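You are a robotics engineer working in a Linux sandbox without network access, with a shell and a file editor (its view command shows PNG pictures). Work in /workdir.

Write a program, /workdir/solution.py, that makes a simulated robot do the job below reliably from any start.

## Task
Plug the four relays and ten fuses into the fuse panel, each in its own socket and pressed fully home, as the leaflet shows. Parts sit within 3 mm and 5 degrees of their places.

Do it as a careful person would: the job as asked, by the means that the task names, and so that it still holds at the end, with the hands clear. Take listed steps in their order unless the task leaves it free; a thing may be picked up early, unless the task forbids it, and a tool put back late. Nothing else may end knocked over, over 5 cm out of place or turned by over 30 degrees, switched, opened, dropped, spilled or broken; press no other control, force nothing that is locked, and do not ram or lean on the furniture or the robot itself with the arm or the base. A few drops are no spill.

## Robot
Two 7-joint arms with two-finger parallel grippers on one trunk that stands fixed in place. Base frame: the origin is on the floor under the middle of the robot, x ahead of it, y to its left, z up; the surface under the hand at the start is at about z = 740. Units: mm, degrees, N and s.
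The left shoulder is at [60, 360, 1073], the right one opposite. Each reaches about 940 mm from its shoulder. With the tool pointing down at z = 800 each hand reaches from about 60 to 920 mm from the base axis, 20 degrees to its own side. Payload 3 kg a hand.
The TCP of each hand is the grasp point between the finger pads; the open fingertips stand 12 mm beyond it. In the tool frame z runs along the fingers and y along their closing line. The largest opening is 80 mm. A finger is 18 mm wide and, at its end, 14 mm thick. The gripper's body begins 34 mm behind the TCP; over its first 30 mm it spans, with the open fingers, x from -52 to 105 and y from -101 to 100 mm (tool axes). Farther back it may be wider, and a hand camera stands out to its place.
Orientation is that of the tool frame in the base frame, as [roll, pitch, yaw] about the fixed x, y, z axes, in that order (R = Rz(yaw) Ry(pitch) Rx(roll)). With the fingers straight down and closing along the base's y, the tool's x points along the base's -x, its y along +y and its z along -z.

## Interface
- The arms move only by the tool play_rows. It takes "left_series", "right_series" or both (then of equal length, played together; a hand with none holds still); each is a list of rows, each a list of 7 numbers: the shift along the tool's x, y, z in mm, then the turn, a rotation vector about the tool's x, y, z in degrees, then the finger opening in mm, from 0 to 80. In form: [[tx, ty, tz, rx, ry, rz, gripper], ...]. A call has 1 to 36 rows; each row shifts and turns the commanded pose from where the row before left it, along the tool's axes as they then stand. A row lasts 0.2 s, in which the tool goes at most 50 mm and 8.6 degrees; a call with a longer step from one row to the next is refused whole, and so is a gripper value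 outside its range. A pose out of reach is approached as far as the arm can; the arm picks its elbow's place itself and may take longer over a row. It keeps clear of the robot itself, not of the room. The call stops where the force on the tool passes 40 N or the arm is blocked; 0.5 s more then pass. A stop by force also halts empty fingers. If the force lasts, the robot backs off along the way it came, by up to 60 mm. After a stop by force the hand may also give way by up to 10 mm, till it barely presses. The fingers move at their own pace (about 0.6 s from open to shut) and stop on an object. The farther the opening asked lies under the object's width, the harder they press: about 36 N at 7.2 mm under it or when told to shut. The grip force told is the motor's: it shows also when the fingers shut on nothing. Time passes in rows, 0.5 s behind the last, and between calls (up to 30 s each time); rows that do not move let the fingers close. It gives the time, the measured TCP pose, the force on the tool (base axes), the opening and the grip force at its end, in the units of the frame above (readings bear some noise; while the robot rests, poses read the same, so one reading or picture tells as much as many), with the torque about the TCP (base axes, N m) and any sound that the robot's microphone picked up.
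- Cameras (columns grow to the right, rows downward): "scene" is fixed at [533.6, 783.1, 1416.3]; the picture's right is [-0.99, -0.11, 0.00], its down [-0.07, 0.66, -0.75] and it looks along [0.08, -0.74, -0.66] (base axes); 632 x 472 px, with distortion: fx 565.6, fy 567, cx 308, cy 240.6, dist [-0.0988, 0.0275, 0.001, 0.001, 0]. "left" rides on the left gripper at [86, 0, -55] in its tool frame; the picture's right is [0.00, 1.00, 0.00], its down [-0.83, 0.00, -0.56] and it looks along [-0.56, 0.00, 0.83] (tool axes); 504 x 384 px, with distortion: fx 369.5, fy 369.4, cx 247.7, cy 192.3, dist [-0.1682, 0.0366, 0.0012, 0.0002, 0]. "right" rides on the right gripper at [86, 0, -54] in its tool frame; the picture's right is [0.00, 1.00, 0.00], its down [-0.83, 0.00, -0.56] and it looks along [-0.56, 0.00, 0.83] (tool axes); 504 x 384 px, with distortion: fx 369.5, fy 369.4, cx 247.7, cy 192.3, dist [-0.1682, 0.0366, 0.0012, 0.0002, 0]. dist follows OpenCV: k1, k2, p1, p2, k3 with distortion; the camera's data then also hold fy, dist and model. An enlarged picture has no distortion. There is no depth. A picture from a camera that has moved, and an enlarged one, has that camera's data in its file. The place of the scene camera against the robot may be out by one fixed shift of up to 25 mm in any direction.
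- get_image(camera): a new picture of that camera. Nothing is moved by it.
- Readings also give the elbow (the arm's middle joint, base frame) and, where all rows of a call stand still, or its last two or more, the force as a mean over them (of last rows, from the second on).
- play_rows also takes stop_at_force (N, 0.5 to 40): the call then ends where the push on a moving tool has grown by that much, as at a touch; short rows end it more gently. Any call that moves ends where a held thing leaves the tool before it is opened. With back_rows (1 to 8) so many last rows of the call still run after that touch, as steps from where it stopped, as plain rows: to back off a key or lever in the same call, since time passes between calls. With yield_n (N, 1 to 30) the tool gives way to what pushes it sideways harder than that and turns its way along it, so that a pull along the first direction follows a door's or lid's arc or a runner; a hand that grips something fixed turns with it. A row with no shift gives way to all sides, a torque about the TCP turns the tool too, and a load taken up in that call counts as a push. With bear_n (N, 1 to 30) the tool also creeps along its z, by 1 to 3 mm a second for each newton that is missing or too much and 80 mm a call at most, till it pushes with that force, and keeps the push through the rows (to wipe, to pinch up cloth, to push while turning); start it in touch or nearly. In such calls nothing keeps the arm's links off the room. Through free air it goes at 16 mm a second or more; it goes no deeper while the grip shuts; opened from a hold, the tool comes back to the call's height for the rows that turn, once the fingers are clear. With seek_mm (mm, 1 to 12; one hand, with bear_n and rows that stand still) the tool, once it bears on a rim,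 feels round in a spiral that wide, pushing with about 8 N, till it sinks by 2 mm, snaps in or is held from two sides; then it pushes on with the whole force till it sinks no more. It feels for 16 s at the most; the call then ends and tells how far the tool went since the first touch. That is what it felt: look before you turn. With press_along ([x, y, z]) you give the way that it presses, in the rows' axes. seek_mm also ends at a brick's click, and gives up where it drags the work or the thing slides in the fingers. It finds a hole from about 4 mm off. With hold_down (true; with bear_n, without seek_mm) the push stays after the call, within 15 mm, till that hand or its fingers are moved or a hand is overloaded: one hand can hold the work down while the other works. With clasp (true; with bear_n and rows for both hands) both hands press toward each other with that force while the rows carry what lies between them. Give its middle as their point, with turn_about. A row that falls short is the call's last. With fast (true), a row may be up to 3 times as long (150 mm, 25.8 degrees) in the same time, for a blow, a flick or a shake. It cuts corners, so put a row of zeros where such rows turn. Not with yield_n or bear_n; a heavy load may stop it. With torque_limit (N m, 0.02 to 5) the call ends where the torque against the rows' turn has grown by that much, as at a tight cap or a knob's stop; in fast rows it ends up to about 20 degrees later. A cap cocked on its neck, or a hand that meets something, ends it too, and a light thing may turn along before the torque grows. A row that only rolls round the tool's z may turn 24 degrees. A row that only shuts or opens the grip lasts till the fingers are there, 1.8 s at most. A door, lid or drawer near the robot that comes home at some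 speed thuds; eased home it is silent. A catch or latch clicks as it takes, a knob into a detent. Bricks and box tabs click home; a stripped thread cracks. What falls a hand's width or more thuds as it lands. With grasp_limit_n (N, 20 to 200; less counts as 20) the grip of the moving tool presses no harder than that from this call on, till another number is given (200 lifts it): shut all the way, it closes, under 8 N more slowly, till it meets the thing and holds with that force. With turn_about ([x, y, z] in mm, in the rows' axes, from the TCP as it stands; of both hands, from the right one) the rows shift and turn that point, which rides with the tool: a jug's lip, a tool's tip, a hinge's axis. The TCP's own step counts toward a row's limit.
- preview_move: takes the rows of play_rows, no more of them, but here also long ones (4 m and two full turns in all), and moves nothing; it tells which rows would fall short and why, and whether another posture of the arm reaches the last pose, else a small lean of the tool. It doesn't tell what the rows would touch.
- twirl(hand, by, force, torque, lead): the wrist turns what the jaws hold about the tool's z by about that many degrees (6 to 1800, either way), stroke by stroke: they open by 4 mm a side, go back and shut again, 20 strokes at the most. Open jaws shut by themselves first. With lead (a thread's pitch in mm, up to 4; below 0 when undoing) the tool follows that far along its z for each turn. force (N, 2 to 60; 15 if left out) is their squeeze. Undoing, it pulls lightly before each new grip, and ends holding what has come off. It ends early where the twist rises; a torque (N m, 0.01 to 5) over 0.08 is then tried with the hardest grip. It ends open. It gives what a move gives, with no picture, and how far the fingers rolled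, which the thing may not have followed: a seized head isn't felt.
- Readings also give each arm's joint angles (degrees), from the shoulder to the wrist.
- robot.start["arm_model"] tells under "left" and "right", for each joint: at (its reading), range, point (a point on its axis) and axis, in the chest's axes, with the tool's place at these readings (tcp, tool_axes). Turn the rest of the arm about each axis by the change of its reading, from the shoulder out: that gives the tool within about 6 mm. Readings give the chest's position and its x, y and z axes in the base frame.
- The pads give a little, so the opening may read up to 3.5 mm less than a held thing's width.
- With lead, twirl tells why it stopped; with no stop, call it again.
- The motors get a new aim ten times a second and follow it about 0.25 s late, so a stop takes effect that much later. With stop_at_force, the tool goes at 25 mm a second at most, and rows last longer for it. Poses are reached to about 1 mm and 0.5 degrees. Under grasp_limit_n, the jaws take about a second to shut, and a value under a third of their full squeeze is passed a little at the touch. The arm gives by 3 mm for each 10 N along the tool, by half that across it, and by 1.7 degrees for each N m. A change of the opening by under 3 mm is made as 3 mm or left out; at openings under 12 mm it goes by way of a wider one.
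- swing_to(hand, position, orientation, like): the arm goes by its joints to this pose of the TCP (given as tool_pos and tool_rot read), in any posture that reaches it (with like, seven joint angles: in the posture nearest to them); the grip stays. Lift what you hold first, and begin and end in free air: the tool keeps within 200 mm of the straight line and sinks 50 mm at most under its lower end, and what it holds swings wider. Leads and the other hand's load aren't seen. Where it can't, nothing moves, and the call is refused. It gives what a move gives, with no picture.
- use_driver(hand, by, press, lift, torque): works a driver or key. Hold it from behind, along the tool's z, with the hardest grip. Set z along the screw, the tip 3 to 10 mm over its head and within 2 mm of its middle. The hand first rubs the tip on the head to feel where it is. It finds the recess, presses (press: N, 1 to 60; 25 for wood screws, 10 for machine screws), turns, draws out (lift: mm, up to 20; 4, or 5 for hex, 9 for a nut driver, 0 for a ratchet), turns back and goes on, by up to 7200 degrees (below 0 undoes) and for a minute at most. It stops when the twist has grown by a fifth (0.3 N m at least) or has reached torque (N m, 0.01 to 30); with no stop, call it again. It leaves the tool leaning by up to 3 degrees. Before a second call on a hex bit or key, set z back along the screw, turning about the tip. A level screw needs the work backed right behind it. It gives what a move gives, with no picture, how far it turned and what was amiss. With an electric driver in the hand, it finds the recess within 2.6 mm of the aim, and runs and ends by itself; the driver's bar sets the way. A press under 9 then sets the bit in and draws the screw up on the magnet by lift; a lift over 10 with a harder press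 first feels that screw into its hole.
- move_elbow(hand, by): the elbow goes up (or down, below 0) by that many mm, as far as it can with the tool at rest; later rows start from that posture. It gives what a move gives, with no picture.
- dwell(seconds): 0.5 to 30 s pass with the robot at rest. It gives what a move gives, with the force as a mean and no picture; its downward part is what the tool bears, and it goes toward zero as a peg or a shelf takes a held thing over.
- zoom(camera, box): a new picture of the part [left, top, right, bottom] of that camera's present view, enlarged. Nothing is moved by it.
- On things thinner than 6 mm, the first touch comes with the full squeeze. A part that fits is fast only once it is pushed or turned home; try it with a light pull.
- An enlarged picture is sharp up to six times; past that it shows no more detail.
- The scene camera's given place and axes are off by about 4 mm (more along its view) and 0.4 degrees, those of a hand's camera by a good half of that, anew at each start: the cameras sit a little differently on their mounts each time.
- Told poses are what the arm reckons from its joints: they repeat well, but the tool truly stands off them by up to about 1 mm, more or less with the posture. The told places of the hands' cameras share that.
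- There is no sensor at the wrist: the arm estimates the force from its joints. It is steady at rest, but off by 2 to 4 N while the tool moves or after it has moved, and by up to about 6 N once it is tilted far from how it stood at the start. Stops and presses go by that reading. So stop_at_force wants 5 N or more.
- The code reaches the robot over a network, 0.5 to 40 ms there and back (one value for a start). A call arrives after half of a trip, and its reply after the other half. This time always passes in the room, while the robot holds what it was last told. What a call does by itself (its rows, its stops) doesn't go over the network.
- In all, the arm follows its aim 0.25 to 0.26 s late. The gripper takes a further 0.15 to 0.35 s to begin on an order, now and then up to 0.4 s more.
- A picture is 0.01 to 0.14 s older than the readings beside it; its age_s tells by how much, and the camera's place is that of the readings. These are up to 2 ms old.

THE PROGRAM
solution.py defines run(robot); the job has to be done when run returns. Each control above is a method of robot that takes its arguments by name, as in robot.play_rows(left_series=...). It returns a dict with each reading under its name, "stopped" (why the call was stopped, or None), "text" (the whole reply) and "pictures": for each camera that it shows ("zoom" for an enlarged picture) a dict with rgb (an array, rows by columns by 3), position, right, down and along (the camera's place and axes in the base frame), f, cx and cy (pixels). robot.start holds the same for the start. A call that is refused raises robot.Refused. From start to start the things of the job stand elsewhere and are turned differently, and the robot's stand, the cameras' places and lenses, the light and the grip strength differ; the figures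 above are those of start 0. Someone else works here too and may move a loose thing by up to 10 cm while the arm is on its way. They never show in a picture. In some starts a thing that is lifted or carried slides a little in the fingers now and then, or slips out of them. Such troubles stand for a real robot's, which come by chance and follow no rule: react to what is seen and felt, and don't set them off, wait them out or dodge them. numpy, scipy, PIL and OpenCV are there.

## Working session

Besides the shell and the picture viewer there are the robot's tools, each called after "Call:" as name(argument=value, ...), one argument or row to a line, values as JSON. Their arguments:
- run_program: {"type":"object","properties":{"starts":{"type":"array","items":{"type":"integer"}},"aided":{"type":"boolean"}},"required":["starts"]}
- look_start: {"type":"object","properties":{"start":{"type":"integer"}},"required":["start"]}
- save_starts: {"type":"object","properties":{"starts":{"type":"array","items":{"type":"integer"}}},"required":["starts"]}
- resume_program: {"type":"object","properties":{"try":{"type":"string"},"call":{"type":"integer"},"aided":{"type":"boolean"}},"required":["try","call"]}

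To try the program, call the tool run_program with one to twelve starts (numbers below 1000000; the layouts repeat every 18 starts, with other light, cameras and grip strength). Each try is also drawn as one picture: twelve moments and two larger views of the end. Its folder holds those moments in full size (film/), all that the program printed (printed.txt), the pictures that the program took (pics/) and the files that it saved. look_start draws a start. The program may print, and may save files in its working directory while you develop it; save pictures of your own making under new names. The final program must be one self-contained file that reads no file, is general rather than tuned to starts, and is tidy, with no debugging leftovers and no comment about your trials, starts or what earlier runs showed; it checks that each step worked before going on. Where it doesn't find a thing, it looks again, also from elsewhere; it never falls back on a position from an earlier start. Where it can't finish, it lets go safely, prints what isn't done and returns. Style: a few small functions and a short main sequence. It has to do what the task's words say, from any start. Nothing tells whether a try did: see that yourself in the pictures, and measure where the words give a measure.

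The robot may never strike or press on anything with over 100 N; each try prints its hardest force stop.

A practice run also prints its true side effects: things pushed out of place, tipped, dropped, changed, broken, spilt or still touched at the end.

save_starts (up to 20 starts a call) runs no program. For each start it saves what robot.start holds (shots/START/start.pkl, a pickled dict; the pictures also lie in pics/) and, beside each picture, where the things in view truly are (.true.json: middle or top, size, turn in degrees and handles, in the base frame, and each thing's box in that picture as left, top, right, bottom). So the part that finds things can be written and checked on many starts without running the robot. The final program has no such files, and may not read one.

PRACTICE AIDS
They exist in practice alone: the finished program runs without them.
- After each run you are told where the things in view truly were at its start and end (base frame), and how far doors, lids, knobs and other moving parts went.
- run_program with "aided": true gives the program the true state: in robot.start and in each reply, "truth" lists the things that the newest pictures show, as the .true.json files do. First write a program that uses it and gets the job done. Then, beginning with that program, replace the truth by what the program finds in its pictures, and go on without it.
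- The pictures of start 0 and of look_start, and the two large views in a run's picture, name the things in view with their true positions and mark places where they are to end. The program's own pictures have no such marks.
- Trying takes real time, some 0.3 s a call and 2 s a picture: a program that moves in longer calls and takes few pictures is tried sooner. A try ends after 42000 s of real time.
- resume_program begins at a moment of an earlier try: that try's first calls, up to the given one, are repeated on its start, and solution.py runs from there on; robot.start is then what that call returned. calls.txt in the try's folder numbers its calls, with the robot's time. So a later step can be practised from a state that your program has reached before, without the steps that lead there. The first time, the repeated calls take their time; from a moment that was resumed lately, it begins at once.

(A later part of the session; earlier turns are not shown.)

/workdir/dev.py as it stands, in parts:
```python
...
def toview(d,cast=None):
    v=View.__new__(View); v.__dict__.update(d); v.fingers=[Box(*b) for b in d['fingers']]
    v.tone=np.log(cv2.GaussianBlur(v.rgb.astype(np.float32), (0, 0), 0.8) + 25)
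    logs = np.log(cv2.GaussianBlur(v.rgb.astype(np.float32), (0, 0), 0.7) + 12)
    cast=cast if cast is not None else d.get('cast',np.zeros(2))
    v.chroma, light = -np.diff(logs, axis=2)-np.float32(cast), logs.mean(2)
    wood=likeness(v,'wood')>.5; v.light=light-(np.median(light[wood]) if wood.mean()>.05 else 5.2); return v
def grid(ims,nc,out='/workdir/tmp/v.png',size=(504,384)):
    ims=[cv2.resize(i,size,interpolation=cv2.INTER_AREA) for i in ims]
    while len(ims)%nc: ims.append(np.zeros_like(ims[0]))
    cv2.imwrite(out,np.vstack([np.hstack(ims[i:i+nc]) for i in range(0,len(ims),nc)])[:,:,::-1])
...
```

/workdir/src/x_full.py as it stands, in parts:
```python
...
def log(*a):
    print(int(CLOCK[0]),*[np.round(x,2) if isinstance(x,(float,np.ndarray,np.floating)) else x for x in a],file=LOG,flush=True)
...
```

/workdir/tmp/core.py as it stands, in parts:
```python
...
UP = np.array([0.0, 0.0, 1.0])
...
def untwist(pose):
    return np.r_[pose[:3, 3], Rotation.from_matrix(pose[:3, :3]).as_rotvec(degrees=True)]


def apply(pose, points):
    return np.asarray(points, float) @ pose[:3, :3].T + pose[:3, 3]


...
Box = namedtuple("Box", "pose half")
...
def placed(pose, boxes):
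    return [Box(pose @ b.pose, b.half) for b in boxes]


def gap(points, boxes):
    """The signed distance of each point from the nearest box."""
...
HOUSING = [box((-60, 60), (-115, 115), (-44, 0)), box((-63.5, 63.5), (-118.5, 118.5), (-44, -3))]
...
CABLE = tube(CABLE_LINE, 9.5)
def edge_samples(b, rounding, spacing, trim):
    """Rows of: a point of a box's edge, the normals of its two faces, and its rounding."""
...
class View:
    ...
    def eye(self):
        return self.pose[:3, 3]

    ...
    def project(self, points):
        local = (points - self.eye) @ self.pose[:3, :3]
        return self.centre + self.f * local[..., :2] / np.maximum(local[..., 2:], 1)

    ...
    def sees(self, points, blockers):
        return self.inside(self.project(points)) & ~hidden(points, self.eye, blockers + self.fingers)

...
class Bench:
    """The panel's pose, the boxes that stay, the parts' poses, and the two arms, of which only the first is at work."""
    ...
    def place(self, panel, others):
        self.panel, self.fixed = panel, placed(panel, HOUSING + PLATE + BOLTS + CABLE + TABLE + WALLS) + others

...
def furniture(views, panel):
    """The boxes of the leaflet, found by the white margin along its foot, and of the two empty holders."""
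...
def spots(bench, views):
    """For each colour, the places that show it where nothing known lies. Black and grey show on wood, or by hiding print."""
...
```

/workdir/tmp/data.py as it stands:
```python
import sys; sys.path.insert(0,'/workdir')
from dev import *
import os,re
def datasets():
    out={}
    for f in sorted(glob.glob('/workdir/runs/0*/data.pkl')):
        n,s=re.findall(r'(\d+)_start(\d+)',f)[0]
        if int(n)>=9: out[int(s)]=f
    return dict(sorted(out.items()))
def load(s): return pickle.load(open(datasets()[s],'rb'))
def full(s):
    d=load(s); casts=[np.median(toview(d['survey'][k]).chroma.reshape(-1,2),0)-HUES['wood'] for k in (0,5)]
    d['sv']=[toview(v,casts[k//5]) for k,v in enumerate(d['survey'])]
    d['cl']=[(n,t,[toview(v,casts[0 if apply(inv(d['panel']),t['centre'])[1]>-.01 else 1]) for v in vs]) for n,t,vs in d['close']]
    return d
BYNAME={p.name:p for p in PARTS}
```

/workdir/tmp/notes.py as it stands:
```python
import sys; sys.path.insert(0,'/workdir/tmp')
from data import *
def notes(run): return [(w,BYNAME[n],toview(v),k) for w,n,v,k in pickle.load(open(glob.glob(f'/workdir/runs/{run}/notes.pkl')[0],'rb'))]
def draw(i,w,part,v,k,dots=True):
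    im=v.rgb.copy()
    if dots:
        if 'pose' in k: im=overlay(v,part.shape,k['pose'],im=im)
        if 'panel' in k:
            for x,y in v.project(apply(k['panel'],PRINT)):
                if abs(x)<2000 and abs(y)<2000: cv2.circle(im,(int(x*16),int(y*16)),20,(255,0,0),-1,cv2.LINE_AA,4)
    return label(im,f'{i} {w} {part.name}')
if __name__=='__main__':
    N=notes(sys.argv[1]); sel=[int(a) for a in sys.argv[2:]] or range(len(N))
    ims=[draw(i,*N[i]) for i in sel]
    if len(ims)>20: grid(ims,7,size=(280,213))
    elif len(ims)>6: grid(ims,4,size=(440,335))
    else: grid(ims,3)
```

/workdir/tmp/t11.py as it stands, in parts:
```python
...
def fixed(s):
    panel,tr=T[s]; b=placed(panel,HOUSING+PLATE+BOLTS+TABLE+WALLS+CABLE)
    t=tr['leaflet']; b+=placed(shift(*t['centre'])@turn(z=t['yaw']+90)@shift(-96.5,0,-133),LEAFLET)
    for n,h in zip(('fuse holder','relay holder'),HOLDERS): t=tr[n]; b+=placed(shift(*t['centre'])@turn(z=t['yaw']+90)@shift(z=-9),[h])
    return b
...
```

View /workdir/tmp/v.png

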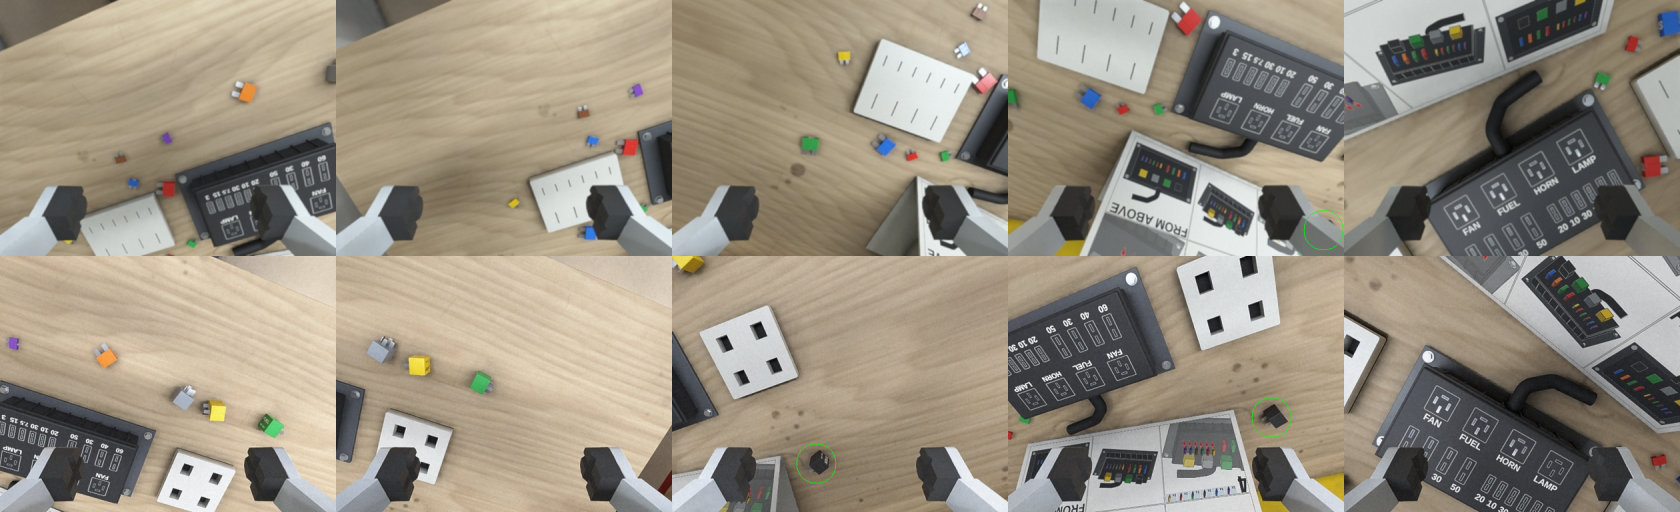

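```bash
cd /workdir && export OMP_NUM_THREADS=1 OPENBLAS_NUM_THREADS=1 && cat tmp/t11.py; cat > tmp/t29.py <<'E'
import sys; sys.path.insert(0,'/workdir/tmp')
from notes import *
N=notes('022_start109'); p=np.array([916,282,754.]); sv=[v for w,_,v,k in N if w=='survey']; panel=N[0][3]['panel']
b=Bench.__new__(Bench); b.poses={}; b.place(panel,furniture(sv,panel))
print(spots(b,sv)['plain'], gap(p,b.fixed[-4:]),[v.sees(p[None]-10*UP,[Box(x.pose,x.half+3) for x in b.fixed]) for v in sv])
E
python tmp/t29.py; sed -n 40,48p runs/022_start109/log.txt | cut -c1-150
```

```text
import sys; sys.path.insert(0,'/workdir/tmp')
from data import *
from multiprocessing import Pool
R=pickle.load(open('/workdir/tmp/poses.pkl','rb')); T=pickle.load(open('/workdir/tmp/truths.pkl','rb'))
def fixed(s):
    panel,tr=T[s]; b=placed(panel,HOUSING+PLATE+BOLTS+TABLE+WALLS+CABLE)
    t=tr['leaflet']; b+=placed(shift(*t['centre'])@turn(z=t['yaw']+90)@shift(-96.5,0,-133),LEAFLET)
    for n,h in zip(('fuse holder','relay holder'),HOLDERS): t=tr[n]; b+=placed(shift(*t['centre'])@turn(z=t['yaw']+90)@shift(z=-9),[h])
    return b
def scene(s):
    class Rb: start=pickle.load(open(f'/workdir/shots/{s}/start.pkl','rb'))
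    arms=[Arm(Rb,'right'),Arm(Rb,'left')]; panel=T[s][0]; fx=fixed(s)
    P={n:settled(BYNAME[n].shape,p,fx) for ss,n,p in R if ss==s}
    return arms,panel,fx,P
def job(s):
    arms,panel,fx,P=scene(s); out=[]
    for part in PARTS:
        if part.name not in P: out.append(f'{s} {part.name} missing'); continue
        boxes=fx+sum((placed(p,BYNAME[n].shape.boxes) for n,p in P.items() if n!=part.name),[])
        pose=P[part.name]; t0=time.time(); txt=f'{s} {part.name} {apply(inv(panel),apply(pose,part.shape.middle)).round()} up{pose[2,:3].round(1)}'; n=0; odd=False
        try:
            for n in range(6):
                pl=plan_way(arms,part,pose,panel,boxes)
                if pl is None:
                    a,tool,way=plan_drag(arms,part.shape,pose,boxes); pose=settled(part.shape,moved(pose,way),fx); txt+=f' | drag {a.hand[0]} {way[:2].round()} lean {np.degrees(np.arccos(-tool[2,2])):.0f}'; odd=True
                    if abs(pose[2,:3]).max()<.997:
                        m=apply(pose,part.shape.middle); ax=np.abs(pose[2,:3]).argmax()
                        pose=shift(*m)@turn(*np.degrees(np.cross(pose[:3,ax]*np.sign(pose[2,ax]),UP)))@shift(*-m)@pose; pose=shift(z=panel[2,3]-50-lowest(part.shape,pose))@pose
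                    continue
                if pl.arm is not arms[0]: arms.reverse()
                e=pl.goal@inv(pose)@pl.tool; loc=inv(pose)@pl.tool
                txt+=f' | {pl.arm.hand[0]} w{pl.width:.0f} p{pl.play} lean {np.degrees(np.arccos(-pl.tool[2,2])):.0f}>{np.degrees(np.arccos(-e[2,2])):.0f}'
                odd|=abs(pl.width-part.shape.width)>.1 or pl.play<4
                pose=pl.goal
                if pl.goal[2,2]>.9: txt+=f' cam {e[:2,0].round(1)}'; odd|=e[1,0]>-.9; break
                txt+=f' y{apply(inv(panel),pl.goal[:3,3])[1]:.0f}'
            odd|=n!=1
        except Trouble as e: txt+=' '+str(e); odd=True
        if odd or len(sys.argv)>1: out.append(txt+f' t {time.time()-t0:.1f}')
        P[part.name]=panel@part.socket
    return out
if __name__=='__main__':
    for o in Pool(2).imap(job,[int(a) for a in sys.argv[1:]] or range(18)): print('\n'.join(o),flush=True)
[array([525.28, 167.25, 743.76]), array([930.13, 287.29, 743.76]), array([485.19,  12.47, 743.76])] 65.32111333452778 [array([False]), array([False]), array([False]), array([False]), array([False]), array([False]), array([False]), array([ True]), array([ True]), array([False])]
233 inspect ['yellow blade fuse'] -> yellow blade fuse [ 666.53 -399.29  742.97] [-0.  1. -0.] 1.54 0.84 1.0 -0.09 [ 0.81 -1.5   2.71]
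233     note 32
233     note 33
244 inspect ['green maxi fuse'] -> green maxi fuse [ 826.73 -404.42  744.16] [ 0.  1. -0.] 1.52 0.83 0.99 -0.55 [-0.3  -1.86  3.89]
244     note 34
244     note 35
244 STOCK ['black relay']
404 RESULT black relay False
438 pick green relay left lean 0.0 w 27.9 moved [ 0.27 -0.03 -0.07] -0.11 1.53 0.98
```

```bash
cd /workdir && f(){ awk -v a=$2 -v b=$3 '$1>=a&&$1<=b' runs/022_start$1/log.txt | grep -v -E "note|stop:" | cut -c1-170; }; f 116 880 910; echo; f 118 1035 1135 | grep -v "bear"
```

```text
881  ref [ 0.15  0.43 -0.18] [ 1.1 -0.7 -0.2]
881  sight [-0.45  0.12  0.1 ] 1.0 66 part [-0.16  0.22  0.3   0.38  0.14  0.1 ] 0.71 0.79
881  sight [-0.45  0.12  0.1 ] 1.0 66 part [-0.15  0.72  0.26  7.12  0.17  0.12] 0.78 0.87
883    bear [0.14 0.27 7.35] 1.01 [1.4 2.  2.5] None
884    bear [-0.16  0.07  6.55] 1.68 [0.7 1.5 5. ] None
885    bear [-0.06  0.17  5.95] 2.62 [0.6 1.3 6.1] None
885    bear [-0.16  0.17  5.65] 3.77 [1.8 0.8 7.9] None
885  probe (0, 0) [-0.01 -0.26] depth 1.15 [1.8 0.8 7.9]
886    bear [-0.16  0.17  5.45] 5.04 [0.6 0.2 9.7] None
887    bear [0.04 0.17 5.15] 6.21 [ 1.3  1.6 11.4] None
887    bear [0.04 0.27 4.25] 6.77 [ 0.3  1.  14.3] None
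888    bear [0.04 0.27 4.15] 8.2 [ 0.   0.6 15.9] None
889    bear [-0.06  0.07  3.85] 9.39 [ 0.9 -0.2 18.4] None
890    bear [-0.06  0.07  3.35] 10.35 [ 0.4 -0.7 20.9] None
890    bear [-0.16 -1.13  2.15] 10.7 [ 0.  -0.7 21.2] None
891    bear [-0.06 -1.13  0.55] 10.63 [-0.8 -1.7 21.6] None
892    bear [-0.06 -0.93 -0.85] 10.76 [ 0.5 -2.  21.2] None
892    bear [ 0.14 -1.13 -2.95] 10.19 [ 0.9 -1.  19.7] None
893    bear [ 0.14 -1.13 -2.95] 11.7 [-0.3 -1.7 23. ] None
894    bear [ 0.14 -1.13 -2.95] 13.17 [ 1.6 -1.9 24.5] None
894    bear [ 0.14 -1.13 -2.95] 14.65 [-0.1 -3.2 28.2] None
895    bear [ 0.14 -1.13 -2.95] 16.12 [-0.3 -3.4 30. ] None
896    bear [ 0.14 -1.13 -2.95] 17.59 [ 1.7 -1.5 33.1] None
896  push [-0.23  1.02 -2.89 -0.42  0.2  -0.24] [ 1.7 -1.5 33.1] False 18.2
905    bear [-0.19  0.31  2.21] 1.5 [-0.7 -0.9  2.8] None
906    bear [0.01 0.01 1.81] 2.6 [-0.4 -0.1  4. ] None
907    bear [ 0.11 -0.09  1.71] 4.0 [-0.8 -0.4  5.8] None
907    bear [0.01 0.11 1.71] 5.5 [ 0.3 -1.1  8.8] None
908    bear [0.01 0.01 1.71] 7.0 [ 0.3 -0.2 10.8] None
909    bear [0.01 0.11 1.61] 8.4 [-1.  -1.  14.1] None
909    bear [-0.29  0.21  1.21] 9.5 [ 0.8 -1.2 15.2] snap
909  press 1.21 [ 0.8 -1.2 15.2] snap

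1045  ref [-0.28  0.37 -0.26] [1.3 0.  0.5]
1045  sight [ 0.49  0.07 -0.02] 1.0 67 part [-0.07  0.4   0.24 -0.47 -0.08  0.  ] 0.73 0.88
1049  probe (0, 0) [ 0.18 -0.07] depth 0.98 [1.3 0.7 7.7]
1057  push [-0.21  0.67 -3.14 -0.3   0.26 -0.15] [0.9 1.  3.4] False 18.2
1066  press 2.21 [-0.6  0.7  3.1] None
1069 TROUBLE yellow blade fuse it is not home
1076 inspect ['yellow blade fuse'] -> yellow blade fuse [660.16 -18.34 799.73] [0.05 0.01 1.  ] 1.43 0.86 0.97 0.02 [-0.55  0.12  9.73]
1094 pick yellow blade fuse right lean 0.0 w 18.9 moved [ 0.77 -0.95 -0.02] -0.79 1.27 0.88
1098  touch False False [-0.27  0.29  0.22]
1099  shut 18.2 [ 6.26  0.   15.53]
1104  ref [0.37 0.05 4.68] [ 1.4 -0.8  0.6]
1104  sight [0.71 0.32 0.07] 1.0 59 part [-0.54 -1.82 -4.61 -0.54  0.56 -0.13] 0.88 0.86
1109  probe (0, 0) [ 0.22 -0.26] depth 0.97 [ 0.4 -0.2  7.3]
1115  push [-0.26 -0.13 -0.4  -0.45  0.58 -0.13] [ 3.5  1.8 17.8] True 17.9
1119 RESULT yellow blade fuse True
1125 pick red blade fuse right lean 0.0 w 18.9 moved [ 0.63 -0.12 -0.01] 0.35 1.59 0.94
1129  touch True False [-0.39 -0.07 -0.35]
1130  shut 17.9 [-4.96  0.    9.71]
```

```bash
cd /workdir && f(){ awk -v a=$2 -v b=$3 '$1>=a&&$1<=b' runs/022_start$1/log.txt | grep -v -E "note" | cut -c1-200; }; f 118 1052 1069; grep -B3 -A2 "stop:.*tool p" runs/022_start11[46]/log.txt | cut -c20-200;  grep -E "^[0-9]+ 10(5[5-9]|6)" runs/022_start118/calls.txt | head -20
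```

```text
1052    bear [-0.08  0.04  4.62] 8.84 [ 0.3  0.4 16.8] None
1053    bear [-0.08 -0.06  4.62] 10.39 [ 2.2  1.4 18. ] None
1053    bear [-0.08 -0.46  3.82] 11.05 [ 1.5  0.4 19.6] None
1054    bear [ 0.02 -0.36  2.32] 11.08 [ 1.5  0.4 20.4] None
1055    bear [-0.28 -0.86  0.32] 10.59 [ 1.3  0.6 20.4] None
1056    bear [ 0.02 -0.86 -0.38] 11.41 [ 1.1  0.6 20.1] None
1056    bear [-0.18 -1.16 -1.88] 11.45 [ 0.   0.  21.2] None
1057     stop: stopped in row 1 (right hand): the force on the tool passed its limit at 40 N (the reading [0.9 1.  3.4]
1057    bear [ 0.12 -0.76 -3.18] 0.09 [0.9 1.  3.4] None
1057  push [-0.21  0.67 -3.14 -0.3   0.26 -0.15] [0.9 1.  3.4] False 18.2
1065     stop: stopped in row 8 (right hand): the force on the tool changed by as much as was asked; the  [0.  0.8 1.4]
1066    bear [3.48 0.64 2.21] 1.4 [-0.6  0.7  3.1] None
1066  press 2.21 [-0.6  0.7  3.1] None
1069 TROUBLE yellow blade fuse it is not home
og.txt-1091 pick brown blade fuse right lean 0.0 w 18.9 moved [ 0.41  0.26 -0.02] -0.31 1.02 0.87
og.txt-1091     note 94
og.txt-1096  touch True False [ 0.26 -0.12 -0.81]
og.txt:1097     stop: stopped in row 1 (right hand): the force on the tool passed its limit at 40 N (the reading [0.3 0.3 1. ]
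og.txt-1097  shut 18.0 [7.49 0.   9.22]
og.txt-1098   width 0.0 18.9

og.txt-1033    bear [-0.16 -0.97  1.32] 11.25 [ 0.7 -1.2 19.7] None
og.txt-1034    bear [-0.16 -0.57 -0.38] 11.08 [ 1.2 -1.1 20.6] None
og.txt-1034    bear [ 0.04 -0.67 -1.28] 11.71 [ 1.2 -1.2 20.8] None
og.txt:1035     stop: stopped in row 1 (right hand): the force on the tool passed its limit at 40 N (the reading [ 0.7 -0.1  1.3]
og.txt-1035    bear [-0.26 -0.67 -2.88] -0.21 [ 0.7 -0.1  1.3] None
og.txt-1035  push [ 0.15  0.47 -2.78 -0.7   0.32 -0.11] [ 0.7 -0.1  1.3] False 18.2

og.txt-1187    bear [-0.05 -0.37  0.55] 10.52 [ 0.7 -0.4 19.1] None
og.txt-1187    bear [-0.25 -0.47 -0.45] 11.04 [ 1.9 -0.8 19.2] None
og.txt-1188    bear [-0.05 -0.67 -1.35] 11.69 [ 2.  -0.6 20.1] None
og.txt:1189     stop: stopped in row 1 (right hand): the force on the tool passed its limit at 40 N (the reading [ 1.4 -0.1  0.8]
og.txt-1189    bear [-0.05 -0.47 -2.85] -0.26 [ 1.4 -0.1  0.8] None
og.txt-1189  push [-0.09  0.38 -2.81 -0.32  0.51  0.07] [ 1.4 -0.1  0.8] False 18.2
622 1055.3 s play_rows
623 1056.0 s play_rows
624 1056.8 s play_rows
625 1057.7 s play_rows
626 1058.6 s play_rows
627 1060.1 s play_rows
628 1061.2 s play_rows
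629 1062.8 s play_rows
630 1063.7 s play_rows
631 1065.8 s play_rows
632 1066.5 s play_rows
633 1069.4 s play_rows
```

```bash
cd /workdir && f(){ awk -v a=$2 -v b=$3 '$1>=a&&$1<=b' runs/022_start$1/log.txt | grep -v -E "bear|stop:.*as much" | cut -c1-150; }; f 113 305 345; echo; f 113 1085 1160 | head -30; echo;  f 112 1820 1893 | head -20
```

```text
308 pick black relay right lean 80.0 w 27.9 moved [-0.68 -0.32 -0.  ] -0.28 0.7 0.92
308     note 40
312  touch False False [ 0.17  0.13 -0.58]
312  shut 28.1 [ 1.71  0.   18.21]
324  ref [ 0.9   0.01 -0.84] [-0.6 -0.8  1.2]
324  sight [-0.04 -0.98 -0.28] 1.0 21 part [ 2.34 -0.64  0.58  0.09  0.28  0.  ] -0.04 0.36
324  sight [-0.04 -0.98 -0.28] 1.0 21 part [ -3.57  -3.46   3.11 -16.22   0.31   0.33] 0.03 0.47
324     note 41
324 TROUBLE black relay it has shifted in the fingers
325  recover 27.1 [718.5   81.08 800.87]
338 inspect ['black relay'] -> black relay [ 433.39 -123.31  753.43] [ 0.   -1.    0.02] 1.69 0.87 1.0 -0.53 [11.29  9.74 12.82]
338     note 42
338     note 43

1085  touch True False [ 0.16  0.17 -1.38]
1086  shut 17.8 [-4.26 -0.    8.67]
1094  put True [0.62 0.28 2.58] 17.8
1103 pick red blade fuse right lean 80.0 w 18.9 moved [ 0.06 -0.36 -0.01] 0.06 1.52 0.97
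1103     note 95
1108  touch True False [-0.16 -0.02 -1.85]
1109  shut 18.2 [-4.23  0.   17.87]
1120  ref [ 0.71  0.09 -0.42] [0.1 0.6 0.4]
1120  sight [ 0.13 -0.44 -0.47] 1.0 73 part [ 0.01 -0.21  0.02 -0.88 -0.07 -0.06] 0.48 0.8
1120     note 96
1125  probe (0, 0) [-0.14  0.12] depth -0.01 [-0.1 -1.2  8.9]
1125  push [-0.14  0.12  6.85 -0.33  0.09 -0.11] [-0.1 -1.2  8.9] False 18.2
1130  probe (0, 0.6) [0.25 0.39] depth -0.0 [-1.2  1.   9.6]
1130  push [ 0.25  0.39  6.86 -0.43  0.09 -0.11] [-1.2  1.   9.6] False 18.2
1135  probe (0, -0.6) [ 0.12 -0.34] depth -0.01 [-1.5 -0.1  7.8]
1135  push [ 0.12 -0.34  6.87 -0.53  0.19 -0.13] [-1.5 -0.1  7.8] False 18.2
1140  probe (0.8, 0) [0.94 0.34] depth 0.19 [-2.4 -1.6  8.7]
1140  push [ 0.94  0.34  6.6   0.07  0.09 -0.21] [-2.4 -1.6  8.7] False 18.2
1145  probe (-0.8, 0) [-0.48 -0.02] depth -1.41 [-1.5 -1.5  7.2]
1145  push [-0.48 -0.02  8.22 -0.13  0.19 -0.13] [-1.5 -1.5  7.2] False 17.8
1149  probe (0, 0) [-0.01  0.05] depth -1.31 [-0.2 -0.3  8.5]
1149  push [-0.01  0.05  8.13 -0.23  0.29 -0.14] [-0.2 -0.3  8.5] False 17.8
1153  probe (0, 1.2) [-0.31  1.55] depth -1.3 [-0.6  0.   8.5]
1153  push [-0.31  1.55  8.13 -0.23  0.29 -0.14] [-0.6  0.   8.5] False 17.8
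1157  probe (0, -1.2) [-0.07 -1.31] depth -0.81 [ 1.  -0.6  7.6]
1157  push [-0.07 -1.31  7.66 -0.43  0.48 -0.17] [ 1.  -0.6  7.6] False 17.8
1158 TROUBLE red blade fuse its pins do not find their slots
1159  recover 17.8 [660.6  -33.82 799.73]

1820  shut 17.7 [-4.68  0.    9.5 ]
1827  put True [ 0.83 -0.07  2.42] 17.7
1837 pick purple blade fuse right lean 80.0 w 18.9 moved [-0.51 -0.49  0.02] -0.53 1.38 0.88
1837     note 134
1841  touch True True [-0.26  0.04 -1.01]
1842  shut 18.0 [-4.96  0.   18.03]
1854  ref [ 0.32  0.03 -0.16] [0.  0.7 0.3]
1854  sight [ 0.21  0.23 -0.02] 0.89 35 part [-0.05 -2.21  0.13 -0.65  0.14  0.06] 0.36 0.77
1854  sight [ 0.21  0.23 -0.02] 0.89 35 part [-0.21 -1.33 -0.28 23.07  0.19 -0.02] 0.6 0.56
1854     note 135
1859  probe (0, 0) [-0.08 -0.27] depth 0.52 [-2.8  1.3  9. ]
1859  push [-0.08 -0.27  6.32 -0.25  0.26 -0.09] [-2.8  1.3  9. ] False 17.7
1863  probe (0, 0.6) [-0.02  0.55] depth 0.12 [-0.3  2.1  7.5]
1863  push [-0.02  0.55  6.7  -0.15  0.06 -0.05] [-0.3  2.1  7.5] False 17.7
1868  probe (0, -0.6) [ 0.31 -0.8 ] depth -0.18 [ 0.3 -2.   7.4]
1868  push [ 0.31 -0.8   7.04 -0.35  0.26 -0.09] [ 0.3 -2.   7.4] False 17.7
1872  probe (0.8, 0) [ 1.01 -0.3 ] depth -0.18 [-0.2  0.8  7.9]
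1872  push [ 1.01 -0.3   7.04 -0.35 -0.04 -0.04] [-0.2  0.8  7.9] False 17.7
1877  probe (-0.8, 0) [-0.93  0.08] depth -0.08 [-1.8  1.2  7.7]
1877  push [-0.93  0.08  6.88 -0.05  0.46 -0.02] [-1.8  1.2  7.7] False 17.7
```

```bash
cd /workdir && export OMP_NUM_THREADS=1 && cat > tmp/t30.py <<'E'
import sys; sys.path.insert(0,'/workdir/tmp')
from notes import *
ims=[]
for a in sys.argv[1:]:
    run,ks=a.split(':'); N=pickle.load(open(glob.glob(f'/workdir/runs/{run}/notes.pkl')[0],'rb'))
    for k in ks.split(','):
        i=int(k.rstrip('r')); w,n,v,kw=N[i]; ims.append(draw(i,w,BYNAME[n],toview(v),kw,not k.endswith('r')))
grid(ims,3 if len(ims)<7 else 4,size=(504,384) if len(ims)<7 else (420,320))
E
python tmp/t30.py 022_start113:41,41r,96,96r 022_start112:135,135r
```

```text
(no output)
```

View /workdir/tmp/v.png

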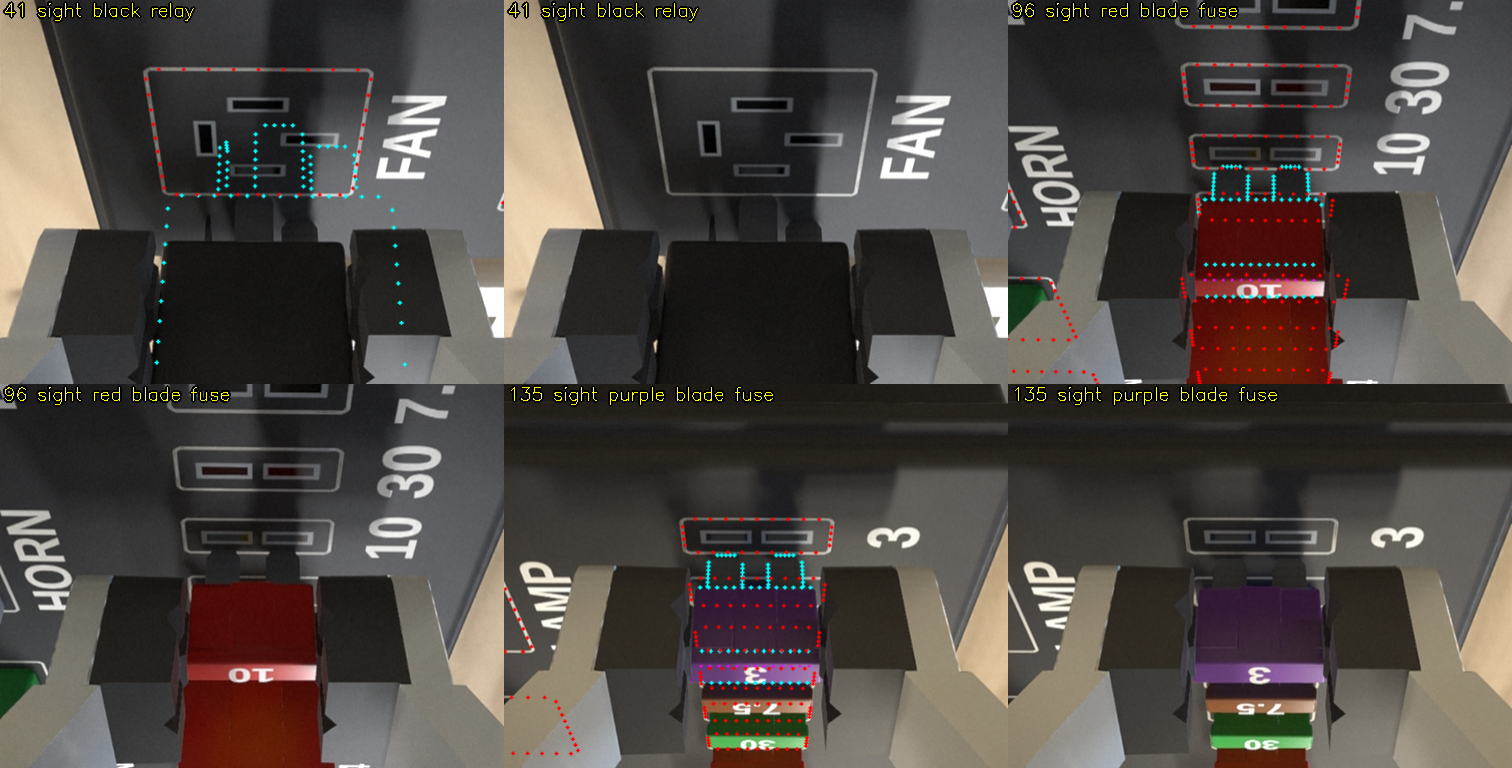

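```bash
cd /workdir && cat > tmp/t31.py <<'E'
import re,glob,sys,numpy as np
np.set_printoptions(precision=1,suppress=True,linewidth=220)
PIN={'relay':11,'maxi':12.5,'blade':6.8}; out={k:[] for k in PIN}
for f in sorted(glob.glob(f'runs/{sys.argv[1]}*/log.txt')):
    seq=[]
    for l in open(f):
        if ' pick ' in l: kind=[k for k in PIN if k in l][0]
        m=re.search(r'bear \[(.*?)\] (\S+) \[(.*?)\] (.*)',l)
        if m: seq.append((PIN[kind]-float(m[1].split()[2]),float(m[3].split()[2])))
        if ' probe ' in l: off=re.search(r'\(.*?\)',l)[0]
        if ' push ' in l:
            s=np.array(seq); out[kind].append((f[14:17],off,'True' in l,s)); seq=[]
        if ' press ' in l: seq=[]
for k,v in out.items():
    first=[x for x in v if x[1]=='(0, 0)']; print(k,len(v),'first',len(first),'home',sum(x[2] for x in first),'other offsets home',[(x[0],x[1]) for x in v if x[2] and x[1]!='(0, 0)'])
    for F in (5,8,11,14,17):
        d=[np.interp(F,np.maximum.accumulate(s[:,1]),s[:,0]) for _,_,h,s in v if h and s[:,1].max()>F]
        if d: print('  F',F,len(d),np.percentile(d,[0,5,25,50,75,100]))
    print('  peak',np.percentile([s[:,1].max() for _,_,h,s in v if h],[0,25,50,75,100]),'snap depth',np.percentile([s[-1,0] for _,_,h,s in v if h],[0,25,50,75,100]))
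    print('  miss',[(a,o,float(round(s[-1,0],1)),int(s[-1,1])) for a,o,h,s in v if not h])
E
python tmp/t31.py 022
```

```text
relay 54 first 46 home 42 other offsets home [('108', '(0, -0.6)'), ('108', '(0, -0.6)'), ('111', '(0, -0.6)'), ('118', '(0, -0.6)')]
  F 5 46 [2.6 2.7 3.2 3.5 3.8 4.2]
  F 8 46 [3.8 4.  4.4 4.7 4.9 5.2]
  F 11 46 [4.9 4.9 5.1 5.3 5.4 5.8]
  F 14 46 [5.3 5.5 5.8 5.9 6.1 6.5]
  F 17 44 [5.9 6.1 6.3 6.5 6.7 7.4]
  peak [15.3 18.1 19.1 20.1 22.6] snap depth [ 9.3  9.9 10.3 10.7 11.1]
  miss [('108', '(0, 0)', -0.2, 9), ('108', '(0, 0.6)', -0.2, 7), ('108', '(0, 0)', 0.2, 8), ('108', '(0, 0.6)', 0.1, 8), ('111', '(0, 0)', -0.1, 10), ('111', '(0, 0.6)', 0.1, 9), ('118', '(0, 0)', -0.0, 8), ('118', '(0, 0.6)', 0.2, 7)]
maxi 64 first 48 home 35 other offsets home [('108', '(0, 0.6)'), ('109', '(0, 1.2)'), ('109', '(0, 0.6)'), ('111', '(0, 0.6)'), ('111', '(0, 0.6)'), ('112', '(0, 0.6)'), ('112', '(0, 0.6)'), ('115', '(0, 0.6)'), ('115', '(0, 0.6)'), ('116', '(0, 0.6)'), ('116', '(0, 0.6)'), ('118', '(0, 0.6)')]
  F 5 47 [0.5 0.8 3.2 3.8 5.8 6.6]
  F 8 47 [3.8 4.1 6.2 6.6 6.9 8. ]
  F 11 46 [6.5 6.6 6.9 7.4 7.5 9.5]
  F 14 34 [7.  7.2 7.4 7.7 8.  8.7]
  F 17 20 [ 7.6  7.7  7.8  8.   8.2 10. ]
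  peak [11.  13.9 16.8 18.6 22.5] snap depth [10.9 11.4 11.9 12.2 12.8]
  miss [('108', '(0, 0)', -0.2, 8), ('109', '(0, 0)', 0.4, 8), ('109', '(0, 0.6)', 0.0, 7), ('109', '(0, -0.6)', 0.2, 10), ('109', '(0.8, 0)', 0.4, 10), ('109', '(-0.8, 0)', 0.3, 9), ('109', '(0, 0)', 0.2, 7), ('109', '(0, 0)', -0.1, 7), ('111', '(0, 0)', -0.0, 9), ('111', '(0, 0)', -0.1, 8), ('112', '(0, 0)', 0.1, 8), ('112', '(0, 0)', 0.3, 7), ('115', '(0, 0)', -0.1, 10), ('115', '(0, 0)', -0.0, 9), ('116', '(0, 0)', 0.8, 9), ('116', '(0, 0)', 0.0, 7), ('118', '(0, 0)', -0.1, 8)]
blade 106 first 77 home 57 other offsets home [('108', '(0, 0.6)'), ('108', '(0, 0.6)'), ('110', '(-0.8, 0)'), ('113', '(0, 0.6)'), ('113', '(0, 0.6)'), ('113', '(0.8, 0)'), ('114', '(0, 0.6)'), ('115', '(0, 0.6)')]
  F 5 65 [0.2 0.3 0.4 0.6 0.8 1.1]
  F 8 65 [0.8 0.9 1.1 1.2 1.3 1.6]
  F 11 65 [1.1 1.3 1.4 1.6 1.9 2.6]
  F 14 65 [1.3 1.7 2.1 2.4 2.6 3. ]
  F 17 63 [1.5 2.  2.7 3.  3.2 3.6]
  peak [16.7 18.9 19.7 20.7 22.6] snap depth [5.2 6.2 6.6 6.9 9.9]
  miss [('108', '(0, 0)', 0.9, 7), ('108', '(0, 0)', 0.8, 7), ('110', '(0, 0)', 0.6, 7), ('110', '(0, 0.6)', 0.8, 7), ('110', '(0, -0.6)', 0.6, 7), ('110', '(0.8, 0)', 0.3, 7), ('112', '(0, 0)', 0.5, 9), ('112', '(0, 0.6)', 0.1, 7), ('112', '(0, -0.6)', -0.2, 7), ('112', '(0.8, 0)', -0.2, 7), ('112', '(-0.8, 0)', -0.1, 7), ('112', '(0, 0)', 0.0, 8), ('112', '(0, 1.2)', 0.0, 8), ('112', '(0, -1.2)', -0.9, 9), ('113', '(0, 0)', 0.8, 7), ('113', '(0, 0)', -0.0, 8), ('113', '(0, 0.6)', 0.0, 9), ('113', '(0, -0.6)', -0.0, 7), ('113', '(0.8, 0)', 0.2, 8), ('113', '(-0.8, 0)', -1.4, 7), ('113', '(0, 0)', -1.3, 8), ('113', '(0, 1.2)', -1.3, 8), ('113', '(0, -1.2)', -0.8, 7), ('113', '(0, 0)', 0.8, 7), ('113', '(0, 0)', 0.6, 7), ('113', '(0, 0.6)', 0.8, 7), ('113', '(0, -0.6)', 0.6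, 7), ('113', '(0.8, 0)', -0.1, 9), ('113', '(-0.8, 0)', 0.6, 9), ('113', '(0, 0)', 0.8, 7), ('113', '(0, 0.6)', -0.2, 8), ('113', '(0, -0.6)', 0.9, 7), ('114', '(0, 0)', 0.9, 7), ('115', '(0, 0)', 0.7, 8), ('116', '(0, 0)', 9.8, 33), ('116', '(0, 0)', 9.7, 1), ('116', '(0, 0)', 9.7, 32), ('116', '(0, 0)', 9.6, 0), ('116', '(0, 0)', 10.0, 35), ('118', '(0, 0)', 10.0, 3), ('118', '(0, 0)', 9.2, 33)]
```

```bash
cd /workdir && cat > tmp/t32.py <<'E'
import re,glob,sys,pickle,numpy as np
np.set_printoptions(precision=2,suppress=True,linewidth=220)
PIN={'relay':11,'maxi':12.5,'blade':6.8}; out={k:[] for k in PIN}
for f in sorted(glob.glob(f'runs/{sys.argv[1]}*/log.txt')):
    seq=[]; N=pickle.load(open(f.replace('log.txt','notes.pkl'),'rb'))
    for l in open(f):
        if ' pick ' in l: kind=[k for k in PIN if k in l][0]
        m=re.search(r'note (\d+)',l)
        if m and N[int(m[1])][0]=='sight': k=N[int(m[1])][3]; tries=0
        m=re.search(r'bear \[(.*?)\] (\S+) \[(.*?)\] (.*)',l)
        if m: seq.append([*map(float,m[1].split()),*map(float,m[3].split())])
        if ' probe ' in l: off=np.array(eval(re.search(r'\(.*?\)',l)[0])); tries+=1
        if ' push ' in l:
            s=np.array(seq); seq=[]
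            if 'True' in l:
                d=PIN[kind]-s[:,2]; w=(d>1.2)&(d<PIN[kind]-2); o=k['goal'][:2,:2]@off; e=s[w,:2].mean(0)+o; ax=k['arm'][:2,:2]/np.linalg.norm(k['arm'][:2,:2],axis=0)
                out[kind].append((int(f[14:17]),*(e@ax),*(o@ax),*k['arm'][:2,0],k['arm'][2,0],*(s[w,3:5].mean(0)@ax)))
        if ' press ' in l: seq=[]
for k,v in out.items():
    v=np.array(v); print(k,'err tool x,y',v[:,1:3].mean(0),v[:,1:3].std(0),'force',v[:,8:10].mean(0)); print('  offsets needed',v[np.abs(v[:,3:5]).max(1)>0][:,3:5].round(1).tolist())
    print('  by start x',np.array([v[v[:,0]==s,1].mean() for s in np.unique(v[:,0])])); print('  cam dirs',np.unique(v[:,5:8].round(1),axis=0,return_counts=True))
E
python tmp/t32.py 022 | tr -s ' \n' ' ' | fold -w 250
```

```text
relay err tool x,y [ 0.44 -0.01] [0.42 0.12] force [0.68 0.04] offsets needed [[0.6, 0.0], [0.6, -0.0], [0.6, -0.0], [0.6, -0.0]] by start x [ 0.96 0.98 0.31 0.81 0.53 -0.03 -0.13 0.56 0.31 0.25 0.6 0.29] cam dirs (array([[ 0. , -1. , -0.2], [-0. , -
0.9, -0.3]]), array([43, 3])) maxi err tool x,y [0.65 0.01] [0.59 0.11] force [ 0.77 -0.07] offsets needed [[0.6, 0.0], [1.2, 0.0], [0.6, -0.0], [0.6, -0.0], [0.6, 0.0], [0.6, -0.0], [0.6, -0.0], [0.6, -0.0], [0.6, 0.0], [0.6, 0.0], [0.6, 0.0], [0.6,
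 -0.0]] by start x [1.38 1.03 0.4 1.11 0.88 0.16 0.1 0.66 0.74 0.34 0.79 0.09] cam dirs (array([[ 0. , -1. , -0.2], [ 0. , 1. , -0.2]]), array([45, 2])) blade err tool x,y [0.26 0.08] [0.32 0.19] force [-0.24 0.2 ] offsets needed [[0.6, -0.0], [0.6, 
0.0], [0.0, -0.8], [0.6, 0.0], [0.6, 0.0], [-0.0, 0.8], [0.6, 0.0], [0.6, 0.0]] by start x [0.38 0.01 0.32 0.47 0.11 0.37 0.19 0.31 0.23 0.15 0.33 0.28] cam dirs (array([[-0. , -1. , -0.2], [-0. , -1. , 0. ], [ 0. , 1. , -0.2]]), array([62, 1, 2])) 
```

```bash
cd /workdir && f(){ awk -v a=$2 -v b=$3 '$1>=a&&$1<=b' runs/022_start$1/log.txt | grep -v -E "bear|stop:.*as much" | cut -c1-150; }; f 111 1050 1290 | grep -v note| head -24; echo; f 114 1200 1330 | grep -v note | head -16; echo; f 118 700 880 | grep -v note | head -24
```

```text
1052 RESULT yellow blade fuse True
1088 drag red blade fuse right [ 655.8    10.14  825.78 -142.8   109.58    0.  ] [-53.13 -14.24   0.  ] True [-0.5   0.16 -1.08]
1092  dragged [-52.9  -13.94  -3.58] [ 0.1  0.3 -1.5] None
1099 inspect ['red blade fuse'] -> red blade fuse [617.5   -5.47 742.1 ] [ 0. -1.  0.] 0.03 0.0 0 -0.42 [14.6  -1.67  1.79]
1118 inspect ['red blade fuse'] -> red blade fuse [651.21  17.14 801.08] [-1.    0.04 -0.04] 0.84 0.72 0.51 -0.5 [ 9.67  4.44 10.84]
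1118 TROUBLE red blade fuse no hand gets at it
1154 inspect ['red blade fuse'] -> red blade fuse [654.8   16.4  805.62] [-0.01 -0.02  1.  ] 0.78 0.9 0 -0.39 [ 3.59 -0.74 15.38]
1237 inspect ['red blade fuse'] -> red blade fuse [ 802.71 -324.29  743.38] [-0.  1. -0.] 1.7 0.97 1.0 -0.63 [ 2.26 -1.93  3.07]
1244 pick red blade fuse right lean 0.0 w 18.9 moved [-0.49 -0.48 -0.  ] -0.02 1.71 0.98
1248  touch True False [ 0.24 -0.34 -0.31]
1249  shut 17.9 [ 8.18 -0.    9.74]
1259  put True [ 0.17 -0.16  0.19] 17.9
1269 pick red blade fuse right lean 80.0 w 18.9 moved [-0.47  0.06  0.02] 0.12 1.57 0.95
1273  touch True False [ 0.44  0.01 -0.99]
1274  shut 18.2 [-5.22 -0.   17.27]
1286  ref [0.66 0.63 0.26] [ 2.3 -1.3 -1.6]
1286  sight [0.83 0.31 0.23] 0.99 73 part [-0.1   0.06 -0.01  0.68  0.09  0.04] 0.6 0.77
1286  sight [0.83 0.31 0.23] 0.99 73 part [-0.12  0.56 -0.06  8.98  0.13  0.07] 0.64 0.8

1235 drag blue blade fuse right [ 601.31   48.08  825.99 -116.4   116.4    20.53] [ 0. 55.  0.] True [-0.51  0.72 -0.69]
1239  dragged [-0.21 55.22 -2.69] [0.3 0.7 0.6] None
1249 inspect ['blue blade fuse'] -> blue blade fuse [595.98  87.95 742.81] [-0.  1. -0.] 0.0 0.0 0 -0.37 [ -5.12 -11.94   2.67]
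1322 inspect ['blue blade fuse'] -> blue blade fuse [ 530.38 -224.9   742.15] [ 0.01  1.   -0.02] 1.36 1.0 1.0 -0.27 [ 0.25 -0.19  2.01]

701  probe (0, 0) [-0.31  0.23] depth 5.87 [ 1.3 -1.4  7.5]
707  push [-0.07  0.19 -0.   -0.62  0.36  0.01] [ 2.8  2.9 17.3] True 28.3
711 RESULT orange maxi fuse True
722 pick green maxi fuse right lean 0.0 w 28.9 moved [-0.24  0.06 -0.  ] -0.1 0.79 1.0
725 TROUBLE green maxi fuse the fingers met something
735 inspect ['green maxi fuse'] -> green maxi fuse [764.25 -45.4  750.36] [ 0.  1. -0.] 1.67 0.96 0.75 -0.19 [0.47 0.2  4.36]
752 pick green maxi fuse right lean 0.0 w 28.9 moved [-0.69 -0.1  -0.  ] 0.04 0.78 1.0
755 TROUBLE green maxi fuse the fingers met something
765 inspect ['green maxi fuse'] -> green maxi fuse [764.36 -46.03 749.88] [ 0.01  1.   -0.01] 1.68 0.98 0.77 -0.19 [ 0.8  -0.53  3.88]
788 inspect ['yellow blade fuse'] -> yellow blade fuse [723.84 -91.57 796.32] [-0.13 -0.02 -0.99] 0.56 0.78 0 0.41 [3.65 4.91 6.32]
817 pick green maxi fuse right lean 0.0 w 28.9 moved [-0.98  0.66 -0.01] -0.24 0.75 1.0
820 TROUBLE green maxi fuse the fingers met something
829 inspect ['green maxi fuse'] -> green maxi fuse [764.1  -45.84 750.14] [ 0.01  1.   -0.01] 1.65 0.98 0.77 -0.19 [ 0.72 -0.47  4.14]
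847 drag green maxi fuse right [764.1  -45.84 766.4    0.   180.     0.  ] [ -0. -55.   0.] True [0.5  0.34 0.4 ]
850  dragged [ -0.1  -53.96   0.5 ] [0.6 1.1 3.3] None
859 inspect ['green maxi fuse'] -> green maxi fuse [ 763.71 -100.1   750.02] [ 0.01  1.   -0.01] 1.61 0.93 0.78 -0.42 [-0.29 -0.3   4.02]
871 pick green maxi fuse right lean 0.0 w 28.9 moved [-0.9   0.17 -0.  ] 0.19 0.66 0.97
875  touch True False [ 0.56 -0.28 -0.8 ]
876  shut 28.3 [0.8  0.   7.55]
```

```bash
cd /workdir && export OMP_NUM_THREADS=1; awk '$1>=722&&$1<=726' runs/022_start118/log.txt | cut -c1-200;  awk '$1>=752&&$1<=756' runs/022_start118/log.txt | cut -c1-200; python - <<'E'
import sys; sys.path.insert(0,'/workdir/tmp')
from notes import *
N=pickle.load(open('runs/022_start118/notes.pkl','rb'))
k=[i for i,n in enumerate(N) if n[1]=='green maxi fuse' and n[0] in('pick','inspect')]; print(k,[N[i][0] for i in k])
ims=[]
for i in k[2:5]:
    w,n,v,kw=N[i]; v=toview(v); im=draw(i,w,BYNAME[n],v,kw); panel=kw['panel']
    for b in placed(panel,CABLE+HOUSING):
        p=apply(b.pose,edge_samples(Box(np.eye(4),b.half),0,3,0)[:,:3])
        for x,y in v.project(p):
            if abs(x)<999 and abs(y)<999: cv2.circle(im,(int(x),int(y)),1,(255,255,0),-1)
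    ims.append(im); print(untwist(inv(panel)@v.tool))
grid(ims,3)
E
```

```text
722 pick green maxi fuse right lean 0.0 w 28.9 moved [-0.24  0.06 -0.  ] -0.1 0.79 1.0
722     note 66
725     stop: stopped in row 12 (right hand): the force on the tool changed by as much as was asked; the [ 1.1 -0.4  0.6]
725 TROUBLE green maxi fuse the fingers met something
752 pick green maxi fuse right lean 0.0 w 28.9 moved [-0.69 -0.1  -0.  ] 0.04 0.78 1.0
752     note 69
755     stop: stopped in row 12 (right hand): the force on the tool changed by as much as was asked; the [ 0.7 -1.1  1.5]
755 TROUBLE green maxi fuse the fingers met something
[20, 21, 66, 67, 68, 69, 70, 71, 74, 75, 76, 77, 78, 79, 80] ['inspect', 'inspect', 'pick', 'inspect', 'inspect', 'pick', 'inspect', 'inspect', 'pick', 'inspect', 'inspect', 'inspect', 'inspect', 'pick', 'pick']
[  90.58  -45.9    29.19   -9.76 -179.64   -0.33]
[  92.72  -74.1    65.19  -88.19 -125.83  -23.82]
[  90.03  -77.51   63.89 -144.62  101.11    7.46]
```

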